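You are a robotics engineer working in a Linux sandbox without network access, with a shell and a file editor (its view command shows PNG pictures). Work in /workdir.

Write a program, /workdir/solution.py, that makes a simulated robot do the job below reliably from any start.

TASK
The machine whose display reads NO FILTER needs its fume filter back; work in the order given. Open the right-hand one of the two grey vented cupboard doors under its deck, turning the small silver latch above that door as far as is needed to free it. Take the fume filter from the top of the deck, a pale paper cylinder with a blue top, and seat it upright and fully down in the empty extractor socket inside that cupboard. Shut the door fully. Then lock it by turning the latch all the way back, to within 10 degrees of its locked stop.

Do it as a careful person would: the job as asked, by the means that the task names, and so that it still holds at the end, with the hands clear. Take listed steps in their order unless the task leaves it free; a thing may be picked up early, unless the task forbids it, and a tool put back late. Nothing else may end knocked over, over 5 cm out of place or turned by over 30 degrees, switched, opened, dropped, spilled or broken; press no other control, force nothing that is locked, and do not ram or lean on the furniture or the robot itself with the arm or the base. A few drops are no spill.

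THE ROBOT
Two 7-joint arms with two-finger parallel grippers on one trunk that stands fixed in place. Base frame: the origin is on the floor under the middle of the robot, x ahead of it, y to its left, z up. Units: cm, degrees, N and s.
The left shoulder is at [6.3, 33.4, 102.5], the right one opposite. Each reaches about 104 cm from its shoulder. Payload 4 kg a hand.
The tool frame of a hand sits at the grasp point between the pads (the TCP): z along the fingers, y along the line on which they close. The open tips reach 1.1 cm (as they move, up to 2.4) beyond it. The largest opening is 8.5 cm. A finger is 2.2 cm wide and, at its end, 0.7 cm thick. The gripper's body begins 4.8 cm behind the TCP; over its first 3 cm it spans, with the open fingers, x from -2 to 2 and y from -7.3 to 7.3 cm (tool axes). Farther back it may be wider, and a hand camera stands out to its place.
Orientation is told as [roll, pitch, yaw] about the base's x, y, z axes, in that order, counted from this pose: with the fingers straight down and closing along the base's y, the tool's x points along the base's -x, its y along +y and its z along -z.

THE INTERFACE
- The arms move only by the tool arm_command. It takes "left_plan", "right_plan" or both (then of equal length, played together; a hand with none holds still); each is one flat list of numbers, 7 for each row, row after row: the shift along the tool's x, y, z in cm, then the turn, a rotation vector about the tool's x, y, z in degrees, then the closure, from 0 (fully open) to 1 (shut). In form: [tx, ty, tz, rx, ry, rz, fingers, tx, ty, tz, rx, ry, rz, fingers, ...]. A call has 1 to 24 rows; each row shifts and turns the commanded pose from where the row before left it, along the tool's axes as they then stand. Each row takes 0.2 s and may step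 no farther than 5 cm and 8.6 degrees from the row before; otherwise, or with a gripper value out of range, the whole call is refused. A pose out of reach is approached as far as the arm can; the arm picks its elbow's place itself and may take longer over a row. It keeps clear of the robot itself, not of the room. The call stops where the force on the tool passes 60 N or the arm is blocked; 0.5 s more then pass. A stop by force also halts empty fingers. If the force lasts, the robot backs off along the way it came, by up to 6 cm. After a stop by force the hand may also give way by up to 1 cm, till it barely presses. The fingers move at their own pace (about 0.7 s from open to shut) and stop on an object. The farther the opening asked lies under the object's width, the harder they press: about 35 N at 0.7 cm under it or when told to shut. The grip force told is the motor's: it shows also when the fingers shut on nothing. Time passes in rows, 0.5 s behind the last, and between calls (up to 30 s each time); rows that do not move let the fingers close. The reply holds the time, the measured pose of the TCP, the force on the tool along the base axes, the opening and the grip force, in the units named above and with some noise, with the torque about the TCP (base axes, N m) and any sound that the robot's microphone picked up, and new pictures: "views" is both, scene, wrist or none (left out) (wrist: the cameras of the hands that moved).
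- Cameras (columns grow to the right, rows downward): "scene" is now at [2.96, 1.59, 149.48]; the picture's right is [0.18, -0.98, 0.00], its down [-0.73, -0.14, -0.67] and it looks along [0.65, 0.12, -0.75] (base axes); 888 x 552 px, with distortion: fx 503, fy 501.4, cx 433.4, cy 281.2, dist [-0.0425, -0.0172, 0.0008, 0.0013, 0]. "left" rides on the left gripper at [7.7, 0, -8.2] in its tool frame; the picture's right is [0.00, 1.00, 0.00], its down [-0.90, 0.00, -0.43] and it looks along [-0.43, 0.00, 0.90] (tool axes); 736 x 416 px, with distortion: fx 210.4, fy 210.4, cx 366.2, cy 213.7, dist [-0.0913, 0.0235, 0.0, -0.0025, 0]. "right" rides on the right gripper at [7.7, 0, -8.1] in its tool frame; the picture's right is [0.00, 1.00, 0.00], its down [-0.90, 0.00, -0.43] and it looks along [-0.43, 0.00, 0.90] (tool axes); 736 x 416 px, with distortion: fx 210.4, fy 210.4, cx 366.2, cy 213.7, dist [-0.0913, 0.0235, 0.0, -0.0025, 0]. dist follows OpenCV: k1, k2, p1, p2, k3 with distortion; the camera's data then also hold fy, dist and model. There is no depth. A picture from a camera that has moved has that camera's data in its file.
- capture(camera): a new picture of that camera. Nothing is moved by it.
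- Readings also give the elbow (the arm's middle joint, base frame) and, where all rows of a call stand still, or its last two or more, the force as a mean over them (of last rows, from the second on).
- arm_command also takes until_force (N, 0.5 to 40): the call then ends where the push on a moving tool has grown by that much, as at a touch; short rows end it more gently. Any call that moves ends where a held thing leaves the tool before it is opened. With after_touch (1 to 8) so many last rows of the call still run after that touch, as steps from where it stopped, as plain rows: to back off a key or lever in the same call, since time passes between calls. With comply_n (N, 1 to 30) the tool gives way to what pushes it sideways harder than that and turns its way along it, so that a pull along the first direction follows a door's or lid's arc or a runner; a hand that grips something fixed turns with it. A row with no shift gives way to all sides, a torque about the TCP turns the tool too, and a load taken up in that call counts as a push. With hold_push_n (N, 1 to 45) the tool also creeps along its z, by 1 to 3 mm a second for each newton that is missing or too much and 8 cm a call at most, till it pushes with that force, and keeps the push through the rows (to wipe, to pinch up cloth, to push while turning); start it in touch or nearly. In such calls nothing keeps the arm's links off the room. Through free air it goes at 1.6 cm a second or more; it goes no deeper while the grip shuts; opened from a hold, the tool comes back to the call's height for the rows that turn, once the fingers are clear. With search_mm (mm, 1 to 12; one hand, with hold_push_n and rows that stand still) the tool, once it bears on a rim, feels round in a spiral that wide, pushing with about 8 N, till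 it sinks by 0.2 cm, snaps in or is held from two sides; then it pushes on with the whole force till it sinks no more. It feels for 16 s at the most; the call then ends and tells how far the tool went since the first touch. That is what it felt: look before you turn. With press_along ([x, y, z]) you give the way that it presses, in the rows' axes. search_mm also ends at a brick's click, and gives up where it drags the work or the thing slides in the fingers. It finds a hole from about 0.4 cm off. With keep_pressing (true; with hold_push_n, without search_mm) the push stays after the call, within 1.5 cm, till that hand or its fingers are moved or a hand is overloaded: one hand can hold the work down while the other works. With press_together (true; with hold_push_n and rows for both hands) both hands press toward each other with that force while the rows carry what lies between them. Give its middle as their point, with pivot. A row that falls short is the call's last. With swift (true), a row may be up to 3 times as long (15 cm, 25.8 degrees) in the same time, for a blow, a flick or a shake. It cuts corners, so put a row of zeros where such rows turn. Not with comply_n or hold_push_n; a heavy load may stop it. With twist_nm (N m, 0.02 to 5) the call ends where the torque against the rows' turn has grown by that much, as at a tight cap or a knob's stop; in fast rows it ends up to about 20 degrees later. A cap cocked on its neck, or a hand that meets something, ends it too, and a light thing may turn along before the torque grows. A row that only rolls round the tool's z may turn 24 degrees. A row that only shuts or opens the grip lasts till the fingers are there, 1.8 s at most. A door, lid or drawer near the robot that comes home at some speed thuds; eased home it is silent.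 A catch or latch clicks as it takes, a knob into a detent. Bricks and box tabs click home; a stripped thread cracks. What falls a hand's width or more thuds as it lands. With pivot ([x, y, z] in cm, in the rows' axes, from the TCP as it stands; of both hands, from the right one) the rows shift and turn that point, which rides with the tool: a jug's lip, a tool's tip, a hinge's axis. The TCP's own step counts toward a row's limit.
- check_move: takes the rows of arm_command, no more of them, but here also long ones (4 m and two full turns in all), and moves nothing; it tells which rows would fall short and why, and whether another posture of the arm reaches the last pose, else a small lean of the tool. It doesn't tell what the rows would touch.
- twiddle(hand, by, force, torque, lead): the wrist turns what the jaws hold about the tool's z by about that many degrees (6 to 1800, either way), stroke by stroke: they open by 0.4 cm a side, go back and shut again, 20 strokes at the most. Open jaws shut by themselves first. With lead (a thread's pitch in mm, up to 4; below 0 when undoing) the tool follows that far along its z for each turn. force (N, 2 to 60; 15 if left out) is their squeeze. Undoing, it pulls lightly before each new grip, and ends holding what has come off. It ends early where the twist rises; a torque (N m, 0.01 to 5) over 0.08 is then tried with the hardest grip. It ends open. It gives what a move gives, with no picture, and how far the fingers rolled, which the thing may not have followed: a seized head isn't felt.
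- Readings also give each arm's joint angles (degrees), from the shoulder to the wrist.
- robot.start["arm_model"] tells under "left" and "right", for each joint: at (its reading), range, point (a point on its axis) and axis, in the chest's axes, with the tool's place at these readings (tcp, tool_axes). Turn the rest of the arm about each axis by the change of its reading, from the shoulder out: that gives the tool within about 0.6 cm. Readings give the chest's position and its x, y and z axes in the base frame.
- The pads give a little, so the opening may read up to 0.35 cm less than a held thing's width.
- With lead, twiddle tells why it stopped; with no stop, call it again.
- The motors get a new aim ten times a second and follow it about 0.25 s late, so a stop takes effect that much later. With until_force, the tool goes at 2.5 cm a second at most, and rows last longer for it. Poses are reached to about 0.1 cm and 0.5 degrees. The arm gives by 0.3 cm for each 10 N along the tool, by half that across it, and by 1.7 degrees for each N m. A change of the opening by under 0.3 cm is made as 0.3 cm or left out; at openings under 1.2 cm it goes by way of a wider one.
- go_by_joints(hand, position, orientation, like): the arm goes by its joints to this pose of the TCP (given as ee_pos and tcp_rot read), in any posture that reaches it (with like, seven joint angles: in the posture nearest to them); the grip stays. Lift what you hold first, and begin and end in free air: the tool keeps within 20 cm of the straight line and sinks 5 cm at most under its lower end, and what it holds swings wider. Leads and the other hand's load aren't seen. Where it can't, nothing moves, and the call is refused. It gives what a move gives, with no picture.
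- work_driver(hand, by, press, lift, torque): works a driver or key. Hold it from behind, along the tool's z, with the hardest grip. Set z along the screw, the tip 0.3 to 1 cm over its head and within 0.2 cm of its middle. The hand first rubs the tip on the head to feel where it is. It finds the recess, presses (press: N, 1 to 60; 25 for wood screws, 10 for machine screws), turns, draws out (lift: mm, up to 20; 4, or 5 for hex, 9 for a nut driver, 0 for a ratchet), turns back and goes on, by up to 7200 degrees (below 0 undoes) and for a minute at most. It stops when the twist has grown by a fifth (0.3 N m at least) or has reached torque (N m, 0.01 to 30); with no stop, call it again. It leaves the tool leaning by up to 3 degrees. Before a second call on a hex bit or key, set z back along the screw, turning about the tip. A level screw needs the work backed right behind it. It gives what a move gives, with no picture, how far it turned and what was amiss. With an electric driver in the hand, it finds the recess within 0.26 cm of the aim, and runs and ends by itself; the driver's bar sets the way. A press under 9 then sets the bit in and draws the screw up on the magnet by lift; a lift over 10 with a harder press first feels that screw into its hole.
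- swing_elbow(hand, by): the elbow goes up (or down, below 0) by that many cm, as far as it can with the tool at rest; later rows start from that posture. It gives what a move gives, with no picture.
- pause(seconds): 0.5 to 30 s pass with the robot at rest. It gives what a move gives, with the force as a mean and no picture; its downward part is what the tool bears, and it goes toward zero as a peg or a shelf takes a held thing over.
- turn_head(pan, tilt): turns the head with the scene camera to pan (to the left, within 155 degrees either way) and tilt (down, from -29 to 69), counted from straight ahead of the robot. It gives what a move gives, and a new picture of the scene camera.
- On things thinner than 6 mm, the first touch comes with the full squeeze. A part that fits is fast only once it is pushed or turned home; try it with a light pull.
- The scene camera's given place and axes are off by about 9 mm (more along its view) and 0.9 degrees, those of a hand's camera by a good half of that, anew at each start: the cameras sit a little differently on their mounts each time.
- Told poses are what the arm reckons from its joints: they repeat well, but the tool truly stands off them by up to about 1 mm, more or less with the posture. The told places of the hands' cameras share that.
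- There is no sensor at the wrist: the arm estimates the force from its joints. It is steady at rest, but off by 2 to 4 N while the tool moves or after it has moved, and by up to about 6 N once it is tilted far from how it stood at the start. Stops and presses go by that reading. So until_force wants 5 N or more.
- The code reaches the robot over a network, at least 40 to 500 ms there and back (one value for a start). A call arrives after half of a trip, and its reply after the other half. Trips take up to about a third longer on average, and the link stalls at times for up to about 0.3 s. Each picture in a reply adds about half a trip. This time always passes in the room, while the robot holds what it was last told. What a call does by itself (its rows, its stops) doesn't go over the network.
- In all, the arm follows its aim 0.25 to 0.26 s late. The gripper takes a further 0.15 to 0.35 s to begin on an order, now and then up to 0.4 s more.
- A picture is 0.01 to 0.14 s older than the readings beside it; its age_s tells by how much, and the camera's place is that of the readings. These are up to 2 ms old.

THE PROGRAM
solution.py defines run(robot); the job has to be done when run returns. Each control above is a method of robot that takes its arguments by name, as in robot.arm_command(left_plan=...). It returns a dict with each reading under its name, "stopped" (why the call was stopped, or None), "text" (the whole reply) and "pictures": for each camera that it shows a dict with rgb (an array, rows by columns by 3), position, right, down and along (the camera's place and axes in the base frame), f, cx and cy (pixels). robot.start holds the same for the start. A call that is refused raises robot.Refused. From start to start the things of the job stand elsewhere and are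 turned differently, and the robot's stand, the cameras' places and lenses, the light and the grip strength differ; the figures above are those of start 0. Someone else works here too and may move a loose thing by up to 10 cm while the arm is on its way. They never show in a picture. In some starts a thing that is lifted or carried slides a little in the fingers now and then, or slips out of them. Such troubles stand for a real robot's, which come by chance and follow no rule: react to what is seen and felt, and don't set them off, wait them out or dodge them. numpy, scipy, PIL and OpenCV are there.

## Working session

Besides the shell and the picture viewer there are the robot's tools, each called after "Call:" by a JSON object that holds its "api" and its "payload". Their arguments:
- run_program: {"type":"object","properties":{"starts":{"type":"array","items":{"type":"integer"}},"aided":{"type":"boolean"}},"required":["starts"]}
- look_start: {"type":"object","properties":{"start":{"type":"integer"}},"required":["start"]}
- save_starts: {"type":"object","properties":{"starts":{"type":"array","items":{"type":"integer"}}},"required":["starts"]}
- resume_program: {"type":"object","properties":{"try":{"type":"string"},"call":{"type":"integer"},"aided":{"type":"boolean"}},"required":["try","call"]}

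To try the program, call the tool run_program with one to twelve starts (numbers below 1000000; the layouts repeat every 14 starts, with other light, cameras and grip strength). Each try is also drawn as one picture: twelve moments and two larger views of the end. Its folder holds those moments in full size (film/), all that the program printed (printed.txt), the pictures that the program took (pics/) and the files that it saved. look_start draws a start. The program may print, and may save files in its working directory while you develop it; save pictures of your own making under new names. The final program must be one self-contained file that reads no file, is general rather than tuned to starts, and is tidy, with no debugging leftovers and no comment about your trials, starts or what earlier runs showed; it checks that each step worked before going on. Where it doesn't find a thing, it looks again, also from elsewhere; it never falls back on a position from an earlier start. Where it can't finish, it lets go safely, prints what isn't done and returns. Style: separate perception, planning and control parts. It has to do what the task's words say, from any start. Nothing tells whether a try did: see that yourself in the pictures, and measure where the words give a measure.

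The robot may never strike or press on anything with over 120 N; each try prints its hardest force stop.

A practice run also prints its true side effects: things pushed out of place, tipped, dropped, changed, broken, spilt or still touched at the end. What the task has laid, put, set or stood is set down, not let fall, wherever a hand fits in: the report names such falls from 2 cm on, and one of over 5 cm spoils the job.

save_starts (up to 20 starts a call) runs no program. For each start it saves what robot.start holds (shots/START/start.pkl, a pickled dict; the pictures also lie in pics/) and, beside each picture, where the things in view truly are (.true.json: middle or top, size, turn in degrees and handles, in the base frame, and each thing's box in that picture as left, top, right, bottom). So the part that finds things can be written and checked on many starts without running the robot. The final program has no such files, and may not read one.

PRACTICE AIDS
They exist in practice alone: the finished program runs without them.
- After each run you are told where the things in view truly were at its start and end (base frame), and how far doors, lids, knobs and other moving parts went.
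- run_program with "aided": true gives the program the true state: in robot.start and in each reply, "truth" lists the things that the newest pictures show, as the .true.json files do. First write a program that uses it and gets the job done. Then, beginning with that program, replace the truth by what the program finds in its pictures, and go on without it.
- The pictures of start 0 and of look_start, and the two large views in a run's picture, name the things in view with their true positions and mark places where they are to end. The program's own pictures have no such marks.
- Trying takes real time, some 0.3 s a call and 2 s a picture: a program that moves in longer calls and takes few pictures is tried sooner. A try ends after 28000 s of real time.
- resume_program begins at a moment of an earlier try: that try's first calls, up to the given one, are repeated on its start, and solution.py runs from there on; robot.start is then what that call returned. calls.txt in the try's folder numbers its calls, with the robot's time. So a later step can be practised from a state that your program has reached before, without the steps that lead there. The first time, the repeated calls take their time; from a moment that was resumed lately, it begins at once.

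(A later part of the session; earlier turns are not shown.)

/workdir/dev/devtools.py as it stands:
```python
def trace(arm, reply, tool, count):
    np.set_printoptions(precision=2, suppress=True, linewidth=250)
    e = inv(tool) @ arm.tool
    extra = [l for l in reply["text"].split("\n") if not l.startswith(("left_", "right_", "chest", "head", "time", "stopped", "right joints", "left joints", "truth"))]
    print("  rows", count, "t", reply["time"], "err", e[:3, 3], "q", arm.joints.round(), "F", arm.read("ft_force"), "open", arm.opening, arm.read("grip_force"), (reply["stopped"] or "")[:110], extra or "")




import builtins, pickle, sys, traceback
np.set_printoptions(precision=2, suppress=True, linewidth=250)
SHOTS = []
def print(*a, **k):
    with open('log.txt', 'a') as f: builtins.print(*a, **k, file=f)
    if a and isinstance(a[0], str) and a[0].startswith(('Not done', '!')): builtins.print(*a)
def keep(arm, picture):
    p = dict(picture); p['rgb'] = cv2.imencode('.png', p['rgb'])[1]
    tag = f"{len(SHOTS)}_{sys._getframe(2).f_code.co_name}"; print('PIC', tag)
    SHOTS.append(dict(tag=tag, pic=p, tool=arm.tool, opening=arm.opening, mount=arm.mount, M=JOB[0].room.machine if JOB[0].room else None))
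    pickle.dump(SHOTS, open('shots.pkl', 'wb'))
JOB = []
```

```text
truly, at the start (base frame, cm): first filter cupboard door middle [66.9, 0.1, 43.7], turned to 0.0 degrees (shut 0.0, open 95.0); fume filter middle [57.1, 34.2, 93.0], turned -50.0 degrees; first filter cupboard latch middle [69.6, 0.2, 79.4], turned to 25.0 degrees (shut 0.0, open 90.0); first supply cupboard latch middle [45.5, 24.3, 79.1], turned to 0.0 degrees (shut 0.0, open 90.0); ceramic blank middle [64.8, -42.8, 90.5], turned -45.0 degrees; ceramic blank middle [65.3, -43.2, 90.4], turned -45.0 degrees; ceramic blank middle [65.7, -43.7, 90.4], turned -45.0 degrees; ceramic blank middle [66.1, -44.1, 90.4], turned -45.0 degrees; ceramic blank middle [66.5, -44.6, 90.5], turned -45.0 degrees; ceramic blank middle [67.0, -45.0, 90.5], turned -45.0 degrees; ceramic blank middle [67.4, -45.4, 90.5], turned -45.0 degrees; ceramic blank middle [67.9, -45.8, 90.4], turned -45.0 degrees; ceramic blank middle [68.2, -46.3, 90.5], turned -45.0 degrees; ceramic blank middle [68.7, -46.7, 90.4], turned -45.0 degrees
truly, at the end (base frame, cm): first filter cupboard door middle [66.9, 0.1, 43.7], turned to -0.0 degrees (shut 0.0, open 95.0); fume filter middle [77.2, 7.9, 58.5], turned -65.0 degrees; first filter cupboard latch middle [70.6, -0.8, 79.1], turned to -0.0 degrees (shut 0.0, open 90.0); ceramic blank middle [64.8, -42.8, 90.5], turned -45.0 degrees; ceramic blank middle [65.3, -43.2, 90.4], turned -45.0 degrees; ceramic blank middle [65.7, -43.7, 90.4], turned -45.0 degrees; ceramic blank middle [66.1, -44.1, 90.4], turned -45.0 degrees; ceramic blank middle [66.5, -44.6, 90.5], turned -45.0 degrees; ceramic blank middle [67.0, -45.0, 90.5], turned -45.0 degrees; ceramic blank middle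 [67.4, -45.4, 90.5], turned -45.0 degrees; ceramic blank middle [67.9, -45.8, 90.4], turned -45.0 degrees; ceramic blank middle [68.2, -46.3, 90.5], turned -45.0 degrees; ceramic blank middle [68.7, -46.7, 90.4], turned -45.0 degrees; ceramic blank middle [69.2, -47.1, 90.5], turned -45.0 degrees; ceramic blank middle [69.6, -47.6, 90.4], turned -45.0 degrees; first supply cupboard latch middle [45.5, 24.3, 79.1], turned to 0.0 degrees (shut 0.0, open 90.0)
truly, parts that move: first filter cupboard door turns from 0 (shut) to 95 (open) degrees: 0 at the start, 0 to 90.6 on the way, -0 at the end; first filter cupboard latch turns from 0 (shut) to 90 (open) degrees: 25 at the start, -0 to 87.2 on the way, -0 at the end; first supply cupboard latch turns from 0 (shut) to 90 (open) degrees: 0 at the start, 0 to 0 on the way, 0 at the end; first vacuum switch turns from 0 (shut) to 60 (open) degrees: 0 at the start, 0 to 0 on the way, 0 at the end; first cover switch turns from 0 (shut) to 60 (open) degrees: 0 at the start, 0 to 0 on the way, 0 at the end; first pattern switch turns from 0 (shut) to 60 (open) degrees: 0 at the start, 0 to 0 on the way, 0 at the end; first stop button slides from 0 (shut) to 5 (open) mm: 0 at the start, 0 to 0 on the way, 0 at the end; first reset button slides from 0 (shut) to 4 (open) mm: -0 at the start, -0 to -0 on the way, -0 at the end

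start 13: the program ran to its end; ended at 295 s after 115 calls; force stops 0; side effects: none; picture: runs/011_start13/film.png
truly, at the start (base frame, cm): first filter cupboard door middle [66.9, 0.1, 43.7], turned to 0.0 degrees (shut 0.0, open 95.0); fume filter middle [72.7, 18.7, 93.0], turned -145.0 degrees; first filter cupboard latch middle [69.6, 0.2, 79.4], turned to 25.0 degrees (shut 0.0, open 90.0); first supply cupboard latch middle [45.5, 24.3, 79.1], turned to 0.0 degrees (shut 0.0, open 90.0); ceramic blank middle [64.8, -42.8, 90.5], turned -45.0 degrees; ceramic blank middle [65.3, -43.2, 90.4], turned -45.0 degrees; ceramic blank middle [65.7, -43.7, 90.4], turned -45.0 degrees; ceramic blank middle [66.1, -44.1, 90.4], turned -45.0 degrees; ceramic blank middle [66.5, -44.6, 90.5], turned -45.0 degrees; ceramic blank middle [67.0, -45.0, 90.5], turned -45.0 degrees; ceramic blank middle [67.4, -45.4, 90.5], turned -45.0 degrees; ceramic blank middle [67.9, -45.8, 90.4], turned -45.0 degrees; ceramic blank middle [68.2, -46.3, 90.5], turned -45.0 degrees; ceramic blank middle [68.7, -46.7, 90.4], turned -45.0 degrees
truly, at the end (base frame, cm): first filter cupboard door middle [66.9, 0.1, 43.7], turned to -0.0 degrees (shut 0.0, open 95.0); fume filter middle [77.1, 7.8, 58.5], turned -140.0 degrees; first filter cupboard latch middle [70.6, -0.8, 79.1], turned to -0.0 degrees (shut 0.0, open 90.0); ceramic blank middle [64.8, -42.8, 90.5], turned -45.0 degrees; ceramic blank middle [65.3, -43.2, 90.4], turned -45.0 degrees; ceramic blank middle [65.7, -43.7, 90.4], turned -45.0 degrees; ceramic blank middle [66.1, -44.1, 90.4], turned -45.0 degrees; ceramic blank middle [66.5, -44.6, 90.5], turned -45.0 degrees; ceramic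 blank middle [67.0, -45.0, 90.5], turned -45.0 degrees; ceramic blank middle [67.4, -45.4, 90.5], turned -45.0 degrees; ceramic blank middle [67.9, -45.8, 90.4], turned -45.0 degrees; ceramic blank middle [68.2, -46.3, 90.5], turned -45.0 degrees; ceramic blank middle [68.7, -46.7, 90.4], turned -45.0 degrees; ceramic blank middle [69.2, -47.1, 90.5], turned -45.0 degrees; ceramic blank middle [69.6, -47.6, 90.4], turned -45.0 degrees; first supply cupboard latch middle [45.5, 24.3, 79.1], turned to 0.0 degrees (shut 0.0, open 90.0)
truly, parts that move: first filter cupboard door turns from 0 (shut) to 95 (open) degrees: 0 at the start, 0 to 91.9 on the way, -0 at the end; first filter cupboard latch turns from 0 (shut) to 90 (open) degrees: 25 at the start, -0 to 88.9 on the way, -0 at the end; first supply cupboard latch turns from 0 (shut) to 90 (open) degrees: 0 at the start, 0 to 0 on the way, 0 at the end; first cover switch turns from 0 (shut) to 60 (open) degrees: 0 at the start, 0 to 0 on the way, 0 at the end; first stop button slides from 0 (shut) to 5 (open) mm: 0 at the start, 0 to 0 on the way, 0 at the end; first reset button slides from 0 (shut) to 4 (open) mm: -0 at the start, -0 to -0 on the way, -0 at the end; first start button slides from 0 (shut) to 4 (open) mm: -0 at the start, -0 to -0 on the way, -0 at the end; first mains switch turns from 0 (shut) to 90 (open) degrees: 90 at the start, 90 to 90 on the way, 90 at the end
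```

```bash
cd /workdir; cat dev/build.sh; wc -l src/*.py; cat src/a_head.py src/b1_view.py
```

```text
#!/bin/bash
cd /workdir
cat src/a_head.py src/b1_view.py src/b2_machine.py src/b3_filter.py src/c_plan.py src/d_ctrl.py src/e_job.py > /tmp/all.py
if [ "$1" = final ]; then grep -v '# DEV$' /tmp/all.py > solution.py; else cat /tmp/all.py dev/devtools.py "$@" > solution.py; fi
python3 -c "import ast;ast.parse(open('solution.py').read())"; wc -l solution.py
  111 src/a_head.py
  121 src/b1_view.py
  132 src/b2_machine.py
   96 src/b3_filter.py
  262 src/c_plan.py
   97 src/d_ctrl.py
  413 src/e_job.py
 1232 total
"""Put the fume filter back into the extractor socket of the machine, then shut and lock its cupboard.

Units are cm, degrees and N. Poses are 4x4 matrices. The machine frame has its origin on the floor
under the latch of the right-hand door, x to the right along the front, y into the machine, z up.
"""

import cv2
import numpy as np
from numpy.linalg import inv, norm
from scipy.ndimage import map_coordinates
from scipy.spatial.transform import Rotation

# ======================================================================================
# Dimensions of the equipment, in the machine frame
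# ======================================================================================

DECK_HEIGHT = 86.0
FRONT = -0.3                        # y of the front face and of the shut door
LATCH = np.array([0.0, FRONT, 82.4])
LATCH_LOCKED, LATCH_FREE = 0.0, 90.0  # the stops of its fin, clockwise from upright
DISPLAY, DISPLAY_LEAN = np.array([-55.7, 49.6, 114.3]), 12.0
DOOR_GAP = -23.0                    # x of the dark gap between the two doors
HINGE = np.array([-22.1, -0.6, 0.0])
DOOR_WIDTH, DOOR_TOP = 37.1, 75.6
DOOR_FACES = (0.3, 1.9)             # outer and inner face, from the hinge's axis
HANDLE = np.array([32.8, -3.2, 50.0])  # middle of the bar, from the hinge
STRADDLE = 29.0                     # how far from the hinge the fingers take the door's top between them
SOCKET_FLOOR, SOCKET_DEPTH = 51.5, 2.7
FILTER_RADIUS, FILTER_HEIGHT = 3.2, 14.0

TIP_REACH = 2.4                     # of the nearly shut fingers, beyond the grasp point
FULL_OPENING = 8.5


class Trouble(Exception):
    """A step did not work out."""


# ======================================================================================
# Geometry
# ======================================================================================

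X, Y, Z = np.eye(3)
TOOL_AT_REST = np.diag([-1.0, 1.0, -1.0])


def unit(v):
    return v / norm(v, axis=-1, keepdims=True)


def spin(vector):
    """Rotation matrix of a rotation vector in degrees."""
    return Rotation.from_rotvec(vector, degrees=True).as_matrix()


def turn(axis, degrees):
    return spin(np.multiply.outer(degrees, axis))


def rotvec(matrix):
    return Rotation.from_matrix(matrix).as_rotvec(degrees=True)


def pose(place=(0, 0, 0), axes=np.eye(3)):
    """A pose, or a stack of them."""
    result = np.tile(np.eye(4), np.broadcast_shapes(np.shape(place)[:-1], axes.shape[:-2]) + (1, 1))
    result[..., :3, :3], result[..., :3, 3] = axes, place
    return result


def apply(frame, points):
    """Takes points out of a frame, or out of each of a stack of frames."""
    shift = frame[..., None, :3, 3] if frame.ndim > 2 else frame[:3, 3]
    return np.asarray(points, float) @ frame[..., :3, :3].swapaxes(-1, -2) + shift


def roll_pitch_yaw(tool):
    """A tool's orientation in the robot's own terms."""
    axes = tool[:3, :3] @ TOOL_AT_REST
    yaw = np.degrees(np.arctan2(axes[1, 0], axes[0, 0]))
    rest = turn(Z, -yaw) @ axes
    roll, pitch = np.degrees(np.arctan2([-rest[1, 2], -rest[2, 0]], [rest[1, 1], rest[0, 0]]))
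    return [float(roll), float(pitch), float(yaw)]


def aim(yaw, pitch, roll=0.0):
    """Tool axes with the fingers along y and the camera on top, turned right, down and clockwise."""
    return turn(Z, -yaw) @ turn(X, -pitch) @ np.column_stack([Z, X, Y]) @ turn(Z, roll)


def backed_off(tool, distance):
    return tool @ pose(-distance * Z)


def raised(tool, height):
    return pose(height * Z) @ tool


def between(start, goal, step, swing):
    """Poses from start (left out) straight to goal, at most step cm and swing degrees apart."""
    shift, twist = goal[:3, 3] - start[:3, 3], rotvec(start[:3, :3].T @ goal[:3, :3])
    count = int(max(norm(shift) / step, norm(twist) / swing)) + 1
    return [pose(start[:3, 3] + s * shift, start[:3, :3] @ spin(s * twist))
            for s in np.arange(1, count + 1) / count]


def door_frame(angle):
    """Frame of the door, opened by that angle, in the machine frame."""
    return pose(HINGE, turn(Z, -angle))


# ======================================================================================
# Perception
# ======================================================================================

class View:
    """A picture with its camera. The correction is the camera's true pose in its told one."""

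    def __init__(self, picture, correction=np.eye(4)):
        axes = np.column_stack([picture["right"], picture["down"], picture["along"]])
        self.pose = pose(picture["position"], Rotation.from_matrix(axes).as_matrix()) @ correction
        self.focal = np.array([picture["f"], picture.get("fy", picture["f"])])
        self.centre = np.array([picture["cx"], picture["cy"]])
        self.dist = np.array(picture.get("dist", np.zeros(5)), float)
        self.rgb = cv2.GaussianBlur(np.asarray(picture["rgb"], np.float32), (0, 0), 0.7)
        red, green, blue = np.moveaxis(np.log(self.rgb + 8), -1, 0)
        self.light = np.log(self.rgb.mean(-1) + 8)
        self.blue = blue - (red + green) / 2 - np.median(blue - (red + green) / 2)
        self.green = green - np.maximum(red, blue)

    @property
    def eye(self):
        return self.pose[:3, 3]

    def project(self, points):
        local = (points - self.eye) @ self.pose[:3, :3]
        x, y = np.moveaxis(np.clip(local[..., :2] / np.maximum(local[..., 2:], 1e-3), -2.5, 2.5), -1, 0)
        k1, k2, p1, p2, k3 = self.dist
        r2 = x * x + y * y
        radial = np.maximum(1 + r2 * (k1 + r2 * (k2 + r2 * k3)), 0.75)
        bent = np.stack([x * radial + 2 * p1 * x * y + p2 * (r2 + 2 * x * x),
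                         y * radial + p1 * (r2 + 2 * y * y) + 2 * p2 * x * y], -1)
        return bent * self.focal + self.centre

    def rays(self, pixels):
        flat = (np.asarray(pixels, float) - self.centre) / self.focal
        flat = cv2.undistortPoints(flat.reshape(-1, 1, 2), np.eye(3), self.dist).reshape(flat.shape)
        return unit(np.concatenate([flat, np.ones_like(flat[..., :1])], -1)) @ self.pose[:3, :3].T

    def at_height(self, pixels, height):
        rays = self.rays(pixels)
        return self.eye + rays * (height - self.eye[2]) / rays[..., 2:]

    def sample(self, channel, pixels):
        """A channel's values at these pixels; NaN outside the picture."""
        where = np.moveaxis(pixels[..., ::-1], -1, 0)
        return map_coordinates(getattr(self, channel), where, order=1, cval=np.nan)


def line(start, end, count):
    return np.linspace(np.asarray(start, float), np.asarray(end, float), count)


def arc(radius, height, first, last, count):
    angles = np.radians(np.linspace(first, last, count, axis=-1))
    return np.stack([radius * np.cos(angles), radius * np.sin(angles), height + 0 * angles], -1)


def grid(*ranges):
    """All combinations of values, each running from its first to its last by its step."""
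    axes = [np.arange(first, last + step / 2, step) for first, last, step in ranges]
    return np.stack(np.meshgrid(*axes, indexing="ij"), -1).reshape(-1, len(axes))


# How an edge shows, from a channel's values to its left, on it and to its right as it runs in the picture.
PROFILES = {
    "rises": lambda left, on, right: right - left,
    "falls": lambda left, on, right: left - right,
    "changes": lambda left, on, right: np.abs(right - left),
    "ridge": lambda left, on, right: 2 * on - left - right - np.abs(right - left) / 2,
    "groove": lambda left, on, right: left + right - 2 * on - np.abs(right - left) / 2,
}
FAINT = 0.1                         # contrast of an edge that just shows well
SHOWS = 0.6                         # share of an outline that must be found


def contrast(view, edge, offsets, width):
    """Pixels and normals of an edge (points, channel, profile), and its contrast at offsets along them."""
    points, channel, profile = edge
    pixels = view.project(points)
    normals = unit(np.gradient(pixels, axis=-2) + 1e-9)[..., ::-1] * [-1, 1]
    values = [view.sample(channel, pixels[..., None, :] + normals[..., None, :] * (offsets + side)[:, None])
              for side in (-width, 0, width)]
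    return pixels, normals, np.nan_to_num(PROFILES[profile](*values))


def search(view, outline, trials, width=2.0):
    """The trial parameters at which an outline shows best, and how well from about 0 to 1.

    An outline is a function from stacked parameters to a thing's edges in the base frame.
    """
    scores = np.concatenate([
        np.concatenate([np.tanh(contrast(view, edge, np.zeros(1), width)[2][..., 0] / FAINT / 2)
                        for edge in outline(batch)], -1).mean(-1)
        for batch in np.array_split(trials, len(trials) // 2000 + 1)])
    return trials[np.argmax(scores)], scores.max()


def refine(view, outline, guess, spread, reaches=(4, 3, 2, 2), usual=None):
    """Parameters that lay an outline on the picture's edges, and the share of it that was found.

    They are expected within about the spread of their usual values, or else of the guess.
    """
    values = np.array(guess, float)
    usual = values if usual is None else usual
    for reach in reaches:
        offsets = np.linspace(-reach, reach, 10 * reach + 1)
        found = [contrast(view, edge, offsets, 1.5) for edge in outline(values)]
        pixels, normals, contrasts = (np.concatenate(part) for part in zip(*found))
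        best = np.argmax(contrasts * (1 - 0.3 * (offsets / reach) ** 2), 1)
        weights = np.tanh(np.maximum(contrasts[np.arange(len(best)), best], 0) / FAINT)
        pixels = pixels + normals * offsets[best, None]
        for _ in range(4):
            trials = values + np.vstack([0 * spread, np.diag(spread) / 1000])
            points = np.concatenate([edge[0] for edge in outline(trials)], -2)
            misses = np.sum((view.project(points) - pixels) * normals, -1)
            miss, rates = misses[0], (misses[1:] - misses[0]) * 1000
            weighted = rates * 4 * weights ** 2 / (1 + (2 * miss / reach) ** 2)
            pull = weighted @ miss + (values - usual) / spread
            values = values - spread * np.linalg.solve(weighted @ rates.T + np.eye(len(values)), pull)
    return values, np.mean((np.abs(miss) < 1.2) & (weights > 0.25))
```

```bash
cd /workdir; cat src/b2_machine.py src/b3_filter.py
```

```text
def placed(frame, edges):
    return [(apply(frame, points), channel, profile) for points, channel, profile in edges]


def nudged(frame, values):
    """The frame shifted along its x, y and z and then turned about them, by as many values as are given."""
    values = np.pad(values, [(0, 0)] * (values.ndim - 1) + [(0, 6 - values.shape[-1])])
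    return frame @ pose(values[..., :3], spin(values[..., 3:]))


def slid(frame, values):
    """The frame shifted along its x and y and turned about its z."""
    return frame @ pose(values * [1, 1, 0], turn(Z, values[..., 2]))


def blobs(mask, least):
    """Middles of the mask's patches of at least that many pixels, the largest first."""
    _, _, stats, middles = cv2.connectedComponentsWithStats(mask.astype(np.uint8))
    areas = stats[1:, cv2.CC_STAT_AREA]
    return [middles[1 + k] for k in np.argsort(-areas) if areas[k] >= least]


def mount_correction(picture, tool):
    """How a hand's camera truly sits, from where it sees the fully open fingers; None if it doesn't."""
    inner = FULL_OPENING / 2
    finger = [(line((-1.02, inner, 0.7), (-1.02, inner, -2.4), 10), "light", "rises"),
              (line((0.8, inner, 1.03), (-0.6, inner, 1.03), 5), "light", "rises"),
              (line((1.1, inner + 0.135, 0.8), (1.1, inner + 0.135, -2.4), 8), "light", "falls"),
              (line((1.1, inner + 0.3, -2.655), (1.1, inner + 0.55, -2.655), 4), "light", "falls"),
              (line((1.1, inner + 0.695, -0.3), (1.1, inner + 0.695, -2.4), 6), "light", "rises"),
              (line((0.89, 1.05, -4.785), (0.89, 1.6, -4.785), 6), "light", "falls")]
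    hand = finger + [((points * [1, -1, 1])[::-1], *rest) for points, *rest in finger]
    view = View(picture)

    def outline(values):
        return placed(view.pose @ inv(nudged(np.eye(4), values)) @ inv(view.pose) @ tool, hand)

    shift, _ = search(view, outline, grid(*[(-1.35, 1.35, 0.15)] * 3), 3.0)
    values, share = refine(view, outline, [*shift, 0, 0, 0], np.full(6, 0.3), usual=np.zeros(6))
    return nudged(np.eye(4), values) if share > 0.7 else None


def asks_for_filter(view, machine):
    """Whether the machine's display reads NO FILTER; None unless all of it is in view."""
    spots = grid((5, -5, -0.1), (0, 0, 1), (-14, 14, 0.1))[:, ::-1].reshape(101, 281, 3)
    pixels = view.project(apply(machine @ pose(DISPLAY, turn(X, -DISPLAY_LEAN)), spots))
    screen = cv2.morphologyEx(np.uint8(view.sample("green", pixels) > 0.25), cv2.MORPH_CLOSE, np.ones((15, 15)))
    light = np.exp(np.nan_to_num(view.sample("light", pixels))) * cv2.erode(screen, np.ones((5, 5)))
    print('screen', screen.sum(), cv2.boundingRect(screen))  # DEV
    if screen.sum() < 6000 or cv2.boundingRect(screen)[2] < 175:
        return None
    words = cv2.putText(np.zeros((60, 400), np.float32), "NO FILTER", (5, 45), cv2.FONT_HERSHEY_SIMPLEX, 1.2, 1, 5)

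    def letters(image):
        lit = image > 0.6 * np.percentile(image[image > 0], 95)
        left, top, width, height = cv2.boundingRect(np.uint8(lit))
        box = cv2.resize(np.float32(lit[top:top + height, left:left + width]), (120, 16))
        return cv2.GaussianBlur(box, (0, 0), 1.5).ravel()

    return np.corrcoef(letters(light), letters(words))[0, 1] > 0.4


def deck_edge(first, last):
    return line((first, -0.1, DECK_HEIGHT), (last, -0.1, DECK_HEIGHT), 40), "light", "rises"


def find_machines(view):
    """Frames of the machines whose display, deck edge and doors show in a picture of the head's camera."""
    door_gap = line((DOOR_GAP, 0, 74), (DOOR_GAP, 0, 50), 30), "light", "groove"
    lit = cv2.morphologyEx(np.uint8(view.green > 0.3), cv2.MORPH_CLOSE, np.ones((5, 11)))
    for middle in blobs(lit, 400)[:3]:
        display = pose(view.at_height(middle, DISPLAY[2]))

        def frame(values):
            return display @ pose(axes=turn(Z, values[..., 2])) @ pose(values * [1, 1, 0] - DISPLAY)

        bearing = np.degrees(np.arctan2(*(display[:3, 3] - view.eye)[1::-1])) - 90
        values, _ = search(view, lambda v: placed(frame(v), [deck_edge(-70, 12)]),
                           grid((0, 0, 1), (-10, 10, 0.5), (bearing - 60, bearing + 60, 1)), 3.0)
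        values, edge = refine(view, lambda v: placed(frame(v), [deck_edge(-70, 12)]), values, np.array([0.1, 2, 2]))
        values, gap = search(view, lambda v: placed(frame(v), [door_gap]),
                             values + grid((-9, 9, 0.15), (0, 0, 1), (0, 0, 1)), 3.0)
        print(values, edge, gap)  # DEV
        if edge > 0.6 and gap > 0.4:
            yield frame(values)


def latch_rim():
    return arc(0.725, -0.6, 145, 35, 12)[:, [0, 2, 1]] + LATCH * Z, "light", "ridge"


def find_front(view, machine):
    """The machine's frame from a hand's picture of the latch and the deck edge above it, or None."""
    def edge(values):
        return placed(slid(machine, values), [deck_edge(-24, 12)])

    def rim(values):
        return placed(slid(machine, values), [latch_rim()])

    values, _ = search(view, edge, grid((0, 0, 1), (-4, 4, 0.1), (-4, 4, 0.5)))
    values, edge_share = refine(view, edge, values, np.array([0.01, 1, 1]))
    values, rim_score = search(view, rim, values + grid((-5, 5, 0.05), (-0.5, 0.5, 0.1), (0, 0, 1)), 1.5)
    values, _ = refine(view, lambda v: edge(v) + rim(v), values, np.array([1.0, 1.0, 1.0]), (2, 2))
    print('front', values, edge_share, rim_score)  # DEV
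    return slid(machine, values) if edge_share > 0.6 and rim_score > 0.35 else None


def latch_angle(view, machine):
    """How far the latch's fin is turned clockwise from upright, or None."""
    def rim(values):
        return placed(machine @ pose(values[..., :3]), [latch_rim()])

    def fin(values):
        frame = machine @ pose(LATCH * Z + values[..., :3], turn(Y, values[..., 3]))
        return placed(frame, [(line((0, -1.7, 0.65), (0, -1.7, -0.65), 14), "light", "ridge")])

    values, _ = search(view, rim, grid((-0.6, 0.6, 0.04), (0, 0, 1), (-0.4, 0.4, 0.04), (0, 0, 1)), 1.5)
    values, score = search(view, fin, values + grid((-0.04, 0.12, 0.04), (0, 0, 1), (-0.16, 0.2, 0.04), (-20, 110, 1)))
    print('fin', values, score)  # DEV
    return values[3] if score > 0.3 else None


def door_angle(view, machine):
    """How far the door is open, from a picture of its top edge, or None."""
    def top(values):
        frame = machine @ door_frame(values[..., 0]) @ pose(values[..., 1:] * Y)
        return placed(frame, [(line((16, y, DOOR_TOP), (36, y, DOOR_TOP), 30), "light", "changes") for y in DOOR_FACES])

    values, score = search(view, top, grid((8, 98, 0.1), (-0.6, 0.6, 0.1)))
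    print('door', values, score)  # DEV
    return values[0] - np.degrees(values[1] / STRADDLE) if score > 0.4 else None


def facing(frame, eye):
    """The frame turned about its z till its x points at the eye, and the eye's place in it."""
    x, y, z = np.moveaxis(np.sum((eye - frame[..., :3, 3])[..., None] * frame[..., :3, :3], -2), -1, 0)
    return frame @ pose(axes=turn(Z, np.degrees(np.arctan2(y, x)))), np.hypot(x, y), z


def find_socket(view, around, reach):
    """The middle of the empty socket's floor, within that reach of a place at its height, or None."""
    ring = [(arc(3.54, 0, 115, 245, 20), "light", "falls"),
            (arc(4.05, 0, -65, 65, 20), "light", "rises"),
            (arc(4.05, SOCKET_DEPTH, 65, 130, 10), "light", "rises"),
            (arc(4.05, SOCKET_DEPTH, 230, 295, 10), "light", "rises"),
            (arc(3.6, SOCKET_DEPTH, -45, 45, 12), "light", "falls")]

    def outline(values):
        return placed(facing(pose(around + values), view.eye)[0], ring)

    values, score = search(view, outline, grid(*[(-reach, reach, reach / 50)] * 2, (0, 0, 1)))
    values, share = refine(view, outline, values, np.array([1, 1, 0.05]))
    print('socket', values, score, share)  # DEV
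    return around + values if score > 0.35 and share > 0.6 else None


def filter_edges(frame, eye):
    """The edges of the filter, whose frame lies in the middle of its foot with z toward its cap."""
    frame, distance, height = facing(frame, eye)
    half = np.degrees(np.arccos(np.minimum(FILTER_RADIUS / distance, 0.9)))
    top = arc(3.15, FILTER_HEIGHT, half, np.where(height > FILTER_HEIGHT, 360 - half, -half), 24)
    edges = [(top, "blue", "falls"), (top[..., ::2, :], "light", "changes"),
             (arc(3.18, 12.8, 5 - half, half - 5, 24), "blue", "falls"),
             (arc(3.1, 1.0, 15 - half, half - 15, 14), "blue", "rises")]
    for side, order in ((half, 1), (-half, -1)):
        edges += [(arc(3.2, np.linspace(12.95, 13.75, 5)[::order], side, side, 5), "blue", "falls"),
                  (arc(3.15, np.linspace(2, 12, 12)[::order], side, side, 12), "blue", "rises")]
    return placed(frame, edges)


def fit_filter(view, frame_at, trials, spread, width):
    """The filter's frame that fits best, from among these trials, and how much of its outline shows."""
    def outline(values):
        return filter_edges(frame_at(values), view.eye)

    values, score = search(view, outline, trials, width)
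    values, share = refine(view, outline, values, np.array(spread), (int(2 * width), int(width) + 1, 3, 2, 2))
    frame = frame_at(values)
    band = view.sample("blue", view.project(apply(facing(frame, view.eye)[0], arc(3.2, 13.4, -40, 40, 9))))
    print('   filter', values, round(score, 2), round(share, 2), np.median(band).round(2))  # DEV
    return frame, share * (np.median(band) > 0.2)


def filter_on_deck(view, machine):
    """The filter standing or lying on the deck, in a picture of the head's camera, or None."""
    fits = []
    for middle in blobs(view.blue > 0.3, 60)[:6]:
        for lean, height in ((0, FILTER_HEIGHT - 0.5), (90, FILTER_RADIUS)):
            cap = view.at_height(middle, DECK_HEIGHT + height)
            x, y, _ = apply(inv(machine), cap)
            if not (-80 < x < 35 and -3 < y < 46):
                continue

            def frame_at(values):
                axes = turn(Z, values[..., 2]) @ turn(X, lean)
                return pose(cap + values * [1, 1, 0], axes) @ pose((0.5 - FILTER_HEIGHT) * Z)

            trials = grid((-3, 3, 0.4), (-3, 3, 0.4), (0, 354 if lean else 0, 6))
            fits.append(fit_filter(view, frame_at, trials, [1, 1, 5], 2.0))
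    frame, share = max(fits, key=lambda fit: fit[1], default=(None, 0))
    return frame if share > SHOWS else None


def filter_near(view, frame, reach, rise=0.0):
    """The filter, within that reach and rise of the frame in which it is expected, or None."""
    middle = apply(frame, FILTER_HEIGHT / 2 * Z)

    def frame_at(values):
        return pose(middle + values[..., :3], spin(values[..., 3:])) @ pose(-middle) @ frame

    trials = grid(*[(-reach, reach, 0.3)] * 2, (0, rise, 0.3), *[(0, 0, 1)] * 3)
    found, share = fit_filter(view, frame_at, trials, [2, 2, 0.1 + rise, 0.2 + 3 * rise, 0.2 + 3 * rise, 5], 4.0)
    return found if share > SHOWS else None


def filter_in_hand(view, frame):
    """The filter, slid or tipped from the frame in which the fingers are meant to hold it, or None."""
    def frame_at(values):
        return nudged(frame @ pose(FILTER_HEIGHT * Z), values) @ pose(-FILTER_HEIGHT * Z)

    for trials in (grid((-0.4, 0.4, 0.2), (-1, 1.4, 0.2), (-1.6, 0.4, 0.2), (-8, 8, 4), (0, 0, 1)),
                   grid((0, 0, 1), (-3, 7, 0.25), (-7, 2, 0.25), (-42, 30, 6), (0, 0, 1))):
        found, share = fit_filter(view, frame_at, trials, [0.3, 2, 2, 10, 1], 6.0)
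        if share > SHOWS + 0.1:
            break
    return found if share > SHOWS else None
```

```bash
cd /workdir; cat src/c_plan.py src/d_ctrl.py
```

```text
# ======================================================================================
# Planning
# ======================================================================================

class Chain:
    """Kinematics of one arm. Joint angles may come stacked in arrays."""

    def __init__(self, start, side):
        model = start["arm_model"][side]
        chest = pose(start["chest position"], np.array(start["chest axes"]).T)
        self.at = np.array(model["at"])
        self.low, self.high = np.array(model["range"]).T
        self.points = apply(chest, model["point"])
        self.axes = unit(np.array(model["axis"]) @ chest[:3, :3].T)
        self.tool = chest @ pose(model["tcp"], np.array(model["tool_axes"]).T)
        tool, points, axes = self.forward(np.zeros(7))
        self.stretched_axes = tool[:3, :3]
        self.signs = np.round([axis[1 if i % 2 else 2] for i, axis in enumerate(axes)])
        self.shoulder = np.append(points[0, :2], points[1, 2])
        self.lengths = np.diff([points[1, 2], points[3, 2], points[5, 2], tool[2, 3]])

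    def forward(self, joints):
        """The tool's pose, and a point on each joint's axis with that axis."""
        change = np.radians(joints - self.at)[..., None, None]
        stack = change.shape[:-3]
        rotation, shift = np.broadcast_to(np.eye(3), stack + (3, 3)), np.zeros(stack + (3,))
        points, axes = [], []
        for i, (axis, point) in enumerate(zip(self.axes, self.points)):
            points.append(rotation @ point + shift)
            axes.append(rotation @ axis)
            cross, angle = np.cross(np.eye(3), axis), change[..., i, :, :]
            rotation = rotation @ (np.eye(3) + np.sin(angle) * cross + (1 - np.cos(angle)) * cross @ cross)
            shift = points[-1] - rotation @ point
        return pose(shift, rotation) @ self.tool, np.stack(points, -2), np.stack(axes, -2)

    def settle(self, joints, goal, steps=6):
        """Joint angles that reach the goal with the least motion, and how far they miss it."""
        lever = 30.0
        for _ in range(steps):
            tool, points, axes = self.forward(joints)
            twist = np.radians(rotvec(goal[:3, :3] @ tool[..., :3, :3].swapaxes(-1, -2)))
            error = np.concatenate([goal[:3, 3] - tool[..., :3, 3], lever * twist], -1)
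            rates = np.concatenate([np.cross(axes, tool[..., None, :3, 3] - points), lever * axes], -1)
            pull = np.linalg.solve(rates.swapaxes(-1, -2) @ rates + np.eye(6), error[..., None])
            joints = joints + np.degrees(rates @ pull)[..., 0]
        return joints, norm(error, axis=-1)

    def postures(self, goal):
        """Postures that reach the goal, with the elbow's swing away from straight up for each."""
        upper, fore, hand = self.lengths
        wrist = goal[:3, 3] - hand * goal[:3, 2]
        reach = norm(wrist - self.shoulder)
        if not 20 < reach < upper + fore - 0.4:
            return np.zeros((0, 7)), np.zeros(0)
        way = (wrist - self.shoulder) / reach
        along = (upper ** 2 - fore ** 2 + reach ** 2) / (2 * reach)
        swings = np.arange(-70.0, 71.0, 10.0)
        out = np.sqrt(upper ** 2 - along ** 2) * unit(Z - way * way[2])
        elbow = self.shoulder + along * way + turn(way, swings) @ out
        links = unit(elbow - self.shoulder), unit(wrist - elbow)
        hinge = unit(np.cross(*links))
        first, second = (np.stack([np.cross(hinge, link), hinge, link], -1) for link in links)
        at_shoulder = Rotation.from_matrix(first).as_euler("ZYZ", degrees=True)
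        at_elbow = np.degrees(np.arccos(np.sum(links[0] * links[1], 1)))
        rest = second.swapaxes(1, 2) @ goal[:3, :3] @ self.stretched_axes.T
        at_wrist = Rotation.from_matrix(rest).as_euler("ZYZ", degrees=True)
        joints = np.vstack([np.column_stack([at_shoulder, at_elbow, angles])
                            for angles in (at_wrist, at_wrist * [1, -1, 1] + [180, 0, 180])])
        joints, miss = self.settle((joints * self.signs + 180) % 360 - 180, goal)
        good = (miss < 0.2) & (self.margin(joints) > 3)
        return joints[good], np.tile(swings, 2)[good]

    def trace(self, joints, poses):
        """The postures that the arm goes through along these poses, or None if it falls short."""
        track, tool = [joints], self.forward(joints)[0]
        for goal in poses:
            for tool in between(tool, goal, 2.0, 5.0):
                joints, miss = self.settle(joints, tool, 4)
                if miss > 0.3 or self.margin(joints) < 1:
                    return None
                track.append(joints)
        return np.array(track)

    def margin(self, joints):
        return np.minimum(joints - self.low, self.high - joints).min(-1)

    def balls(self, joints, opening, load=()):
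        """Centres and radii of balls that cover the arm, the hand and its load."""
        tool, points, _ = self.forward(joints)
        centres, radii = [], []
        for near, far, count, radius in ((1, 3, 7, 5.5), (3, 5, 6, 4.8), (5, 6, 4, 4.4)):
            for s in np.linspace(0, 1, count):
                centres.append((1 - s) * points[..., near, :] + s * points[..., far, :])
                radii.append(radius)
        hand = [(0, 0, -10, 4.2), (7.7, 0, -9, 2.2), *load]
        for side in (1, -1):
            hand += [(5, 3 * side, -15.5, 2.5), (0, 4.5 * side, -7, 2.5),
                     (0, (opening / 2 + 1.2) * side, -3, 2.0), (0, (opening / 2 + 0.4) * side, 0.5, 1.2)]
        hand = np.array(hand, float)
        return np.concatenate([np.stack(centres, -2), apply(tool, hand[:, :3])], -2), np.append(radii, hand[:, 3])


class Room:
    """What the arms have to keep clear of."""

    FIXED = np.array([
        [(-140, -0.5, 0), (44, 106, DECK_HEIGHT)],      # cabinet
        [(-72, 42, 86), (44, 106, 200)],                # control panel and laser housing
        [(-140, 23, 86), (-73, 50, 106)],               # racks
        [(16.5, -10.5, 0), (21.5, -6, 150)],            # guard posts, their rail and what they guard
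        [(16.5, -70, 0), (21.5, -65, 150)],
        [(16.5, -70, 75), (21.5, -6, 82)],
        [(20, -70, 0), (100, -2, 150)],
        [(28, -2, 0), (100, 50, 150)]], float)
    DOOR = np.array([
        [(0, 0, 10), (DOOR_WIDTH + 0.5, 2.2, DOOR_TOP)],
        [(32, -4, 42), (34, 0, 58)],                    # handle
        [(20, 2, 72), (24, 5, 79)]], float)             # the latch's keeper
    TRUNK = np.array([                                  # the robot's own, in the base frame
        [(-8, -39, 83), (12.5, 39, 89.7)],
        [(-12, -8, 0), (6, 8, 165)],
        [(-15, -45, 0), (17, 45, 75)]], float)

    def __init__(self, machine):
        self.machine = machine
        self.door_angle = 0.0
        self.filter_anywhere = True                     # then the whole deck counts as high as the filter

    def clearance(self, centres, radii, balls):
        """Least gap between an arm's balls and the room, the trunk and some other balls (x, y, z, radius)."""
        def gap(points, sizes, boxes):
            outside = np.maximum(boxes[:, 0] - points[..., None, :], points[..., None, :] - boxes[:, 1])
            distance = norm(np.maximum(outside, 0), axis=-1) + np.minimum(outside.max(-1), 0)
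            return (distance.min(-1) - sizes).min(-1)

        local = apply(inv(self.machine), centres)
        fixed = self.FIXED.copy()
        fixed[0, 1, 2] += FILTER_HEIGHT * self.filter_anywhere
        apart = norm(centres[..., None, :] - balls[:, :3], axis=-1) - balls[:, 3]
        return np.min([gap(local, radii, fixed),
                       gap(apply(inv(door_frame(self.door_angle)), local), radii, self.DOOR),
                       gap(centres[..., 2:, :], radii[2:], self.TRUNK),
                       (apart.min(-1) - radii).min(-1)], 0)


def choose_posture(chain, clearance, approach, then=()):
    """The best posture for a pose, such that the arm can go on through the poses that follow.

    Returns its cost and joint angles, or None.
    """
    joints, swings = chain.postures(approach)
    if not len(joints):
        return None
    gaps = clearance(joints)
    costs = (0.1 * np.abs(swings) + 0.05 * np.abs(joints[:, 4]) + np.maximum(7 - gaps, 0) ** 2
             + 0.1 * np.maximum(15 - chain.margin(joints), 0) ** 2)
    for k in np.argsort(costs)[:6]:
        if gaps[k] > 1 and chain.trace(joints[k], then) is not None:
            return costs[k], joints[k]
    return None


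def plan_route(chain, clearance, start, goal):
    """Postures to pass through, with straight joint motion between them, and the least gap on the way."""
    share = np.linspace(0, 1, 13)[1:, None]
    way = np.linspace(0, 1, 3 * len(share) + 1)[1:]
    wanted = np.min([np.full_like(way, 5.0), clearance(start) + 12 * way - 0.5,
                     clearance(goal) + 12 * (1 - way) - 0.5], 0)

    def rate(vias):
        ends = np.ones((len(vias), 1, 1))
        corners = np.concatenate([ends * start, vias, ends * goal], 1)
        track = corners[:, :-1, None] * (1 - share) + corners[:, 1:, None] * share
        gaps = clearance(track.reshape(len(vias), -1, 7))
        lack = np.sum(np.maximum(wanted - gaps, 0) ** 2, 1)
        return norm(np.diff(corners, axis=1), axis=-1).sum(1) + 10 * lack, lack, gaps.min(1)

    straight = np.linspace(start, goal, 4)[1:-1]
    cost, lack, least = (value[0] for value in rate(straight[None]))
    if lack == 0:
        return [goal], least
    best = (cost, [goal], least)
    random = np.random.default_rng(0)
    for width in (20.0, 35.0, 55.0):
        mean, spread = straight, np.full((2, 7), width)
        for _ in range(14):
            vias = np.clip(mean + spread * random.standard_normal((100, 2, 7)), chain.low + 8, chain.high - 8)
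            costs, lacks, gaps = rate(vias)
            top = np.argsort(costs)[:12]
            mean, spread = vias[top].mean(0), 0.3 * spread + 0.7 * vias[top].std(0)
            if costs[top[0]] < best[0]:
                best, lack = (costs[top[0]], [*vias[top[0]], goal], gaps[top[0]]), lacks[top[0]]
        if lack < 4:
            break
    return best[1:]


PARKED = np.array([-60.0, 0, 0, 70, 0, 100, 145])      # the left arm, drawn in and out of the head's view
AJAR, WIDE_OPEN, NEARLY_SHUT = 36.0, 90.0, 30.0

# The tool in the filter's frame, whose y is turned to the way that the hand comes from.
GRIP = pose(6.5 * Z, aim(0, 15))
NEAR, STANDOFF = pose((0, -7.5, 0)) @ GRIP, pose((0, -17, 3)) @ GRIP
ENTRY = turn(Z, -10.0)              # that frame's axes on the way into the cupboard, clear of the guard post
OVER_RIM = SOCKET_DEPTH + 1.3


def at_latch(distance, angle=0.0):
    return pose(LATCH - distance * Y, aim(0, 0, angle))


def at_handle(angle):
    return backed_off(pose(apply(door_frame(angle), HANDLE), aim(25 + 0.1 * angle, 30 + 0.3 * angle)), 0.8)


def over_door(angle, height):
    return door_frame(angle) @ pose((STRADDLE, np.mean(DOOR_FACES), DOOR_TOP + height), aim(-90, 85))


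def pushing_door(angle):
    spot = apply(door_frame(angle), (27, DOOR_FACES[0], 66))
    return backed_off(pose(spot, aim(10 + 0.3 * angle, 20 + 0.6 * angle)), TIP_REACH)


def before_socket(socket, distance, height=OVER_RIM):
    """The filter's frame on its way into the cupboard."""
    return pose(socket, ENTRY) @ pose((0, -distance, height))


def filter_balls(frame):
    return np.column_stack([apply(frame, np.outer([2.5, 7, 11.5], Z)), np.full(3, FILTER_RADIUS + 0.3)])


def lean(frame):
    return np.degrees(np.arccos(np.clip(frame[2, 2], -1, 1)))


def turned_like(frame, model):
    """The filter's frame, turned about its axis till its y is nearest to the model's."""
    return facing(frame, frame[:3, 3] + model[:3, 0])[0]


def fits_cupboard(grip):
    """Whether the filter, held with the tool at this pose in its frame, is held safely and can go in."""
    camera_top = SOCKET_FLOOR + OVER_RIM + apply(grip, (7.7, 0, -9))[2] + 2.2
    pitch = -np.degrees(np.arcsin(grip[2, 2]))
    return camera_top < DOOR_TOP + 0.2 and grip[2, 3] > 4.8 and abs(grip[1, 3]) < 1.1 and 3 < pitch < 27


def choose_side(chain, clearance, frame):
    """The filter's frame, turned to the side from which the arm takes it best, or None."""
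    wanted = -Z if lean(frame) > 45 else unit((frame[:3, 3] - chain.shoulder) * [1, 1, 0])
    options = []
    for heading in np.arange(0.0, 360.0, 8.0):
        turned = frame @ pose(axes=turn(Z, heading))
        askew = np.degrees(np.arccos(np.clip(turned[:3, 1] @ wanted, -1, 1)))
        approach = [turned @ NEAR, turned @ GRIP]
        choice = askew < 60 and choose_posture(chain, clearance, turned @ STANDOFF, approach)
        if choice and clearance(chain.trace(choice[1], approach)).min() > 0.5:
            options.append((choice[0] + 0.1 * askew, turned))
    return min(options, key=lambda option: option[0], default=(0, None))[1]

# ======================================================================================
# Control
# ======================================================================================

class Arm:
    """Moves one arm. The readings are shared between the arms."""

    ROWS_PER_CALL = 24

    def __init__(self, robot, side, readings):
        self.robot, self.side, self.readings = robot, side, readings
        self.chain = Chain(robot.start, side)
        self.closure = 1 - min(self.opening / FULL_OPENING, 1)
        self.mount = None           # the correction to its camera's told pose, once it is measured
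        self.grip = None            # the tool's pose in the filter's frame, while the hand holds it

    def read(self, name):
        return np.array(self.readings[f"{self.side}_{name}"], float)

    @property
    def joints(self):
        return self.read("joint angles")

    @property
    def opening(self):
        return float(self.read("opening"))

    @property
    def tool(self):
        turned = Rotation.from_euler("xyz", self.read("tcp_rot"), degrees=True).as_matrix()
        return pose(self.read("ee_pos"), turned @ TOOL_AT_REST)

    def look(self):
        picture = self.robot.capture(camera=self.side)["pictures"][self.side]
        keep(self, picture)  # DEV
        if self.mount is None and self.opening > FULL_OPENING - 0.1:
            self.mount = mount_correction(picture, self.tool)
        return View(picture) if self.mount is None else View(picture, self.mount)

    def follow(self, poses, step=2.5, swing=6.0, rest=0, **options):
        """Goes straight from pose to pose. Returns whether it got to the end without a stop."""
        rows, tool = [], self.tool
        for goal in poses:
            for ahead in between(tool, goal, step, swing):
                change = inv(tool) @ ahead
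                rows.append([*change[:3, 3], *rotvec(change[:3, :3]), self.closure])
                tool = ahead
        rows += [[0.0] * 6 + [self.closure]] * rest
        for first in range(0, len(rows), self.ROWS_PER_CALL):
            plan = np.ravel(rows[first:first + self.ROWS_PER_CALL]).tolist()
            reply = self.robot.arm_command(**{f"{self.side}_plan": plan}, **options)
            self.readings.update(reply)
            trace(self, reply, tool, len(rows))  # DEV
            if reply["stopped"]:
                return False
        return norm(self.tool[:3, 3] - tool[:3, 3]) < 2.0

    def move(self, poses, **options):
        """Like follow, where nothing should be met on the way."""
        if not self.follow(poses, **options):
            raise Trouble(f"the {self.side} arm was held up: {self.readings['stopped'] or 'out of reach'}")

    def touch(self, poses, force, step=0.25):
        """Creeps on until the tool meets something. Returns whether it did."""
        self.follow(poses, step=step, swing=1.0, until_force=force)
        return bool(self.readings["stopped"])

    def set_opening(self, width):
        self.closure = 1 - width / FULL_OPENING
        self.follow([], rest=4)

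    def go_through(self, postures):
        """Goes by the joints, in legs that are short enough for the tool to keep near a straight line."""
        for goal in postures:
            start = self.joints
            for count in range(1, 9):
                legs = np.linspace(start, goal, count + 1)
                curve = self.chain.forward(np.linspace(legs[:-1], legs[1:], 9))[0][..., :3, 3]
                sag = np.minimum(curve[0, :, 2], curve[-1, :, 2]) - curve[..., 2]
                if norm(curve - np.linspace(curve[0], curve[-1], 9), axis=-1).max() < 8 and sag.max() < 3:
                    break
            for posture in legs[1:]:
                self.go_to_posture(posture)

    def go_to_posture(self, posture):
        tool = self.chain.forward(posture)[0]
        try:
            reply = self.robot.go_by_joints(hand=self.side, position=tool[:3, 3].tolist(),
                                            orientation=roll_pitch_yaw(tool), like=posture.tolist())
        except self.robot.Refused:
            print("REFUSED", posture)  # DEV
            self.move(self.chain.forward(np.linspace(self.joints, posture, 9)[1:])[0])
            return
        self.readings.update(reply)
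        print("  joints t", reply["time"], posture.round(), "off", np.abs(self.joints - posture).max().round(1))  # DEV
        if reply["stopped"]:
            raise Trouble(f"the {self.side} arm was held up: {reply['stopped']}")
```

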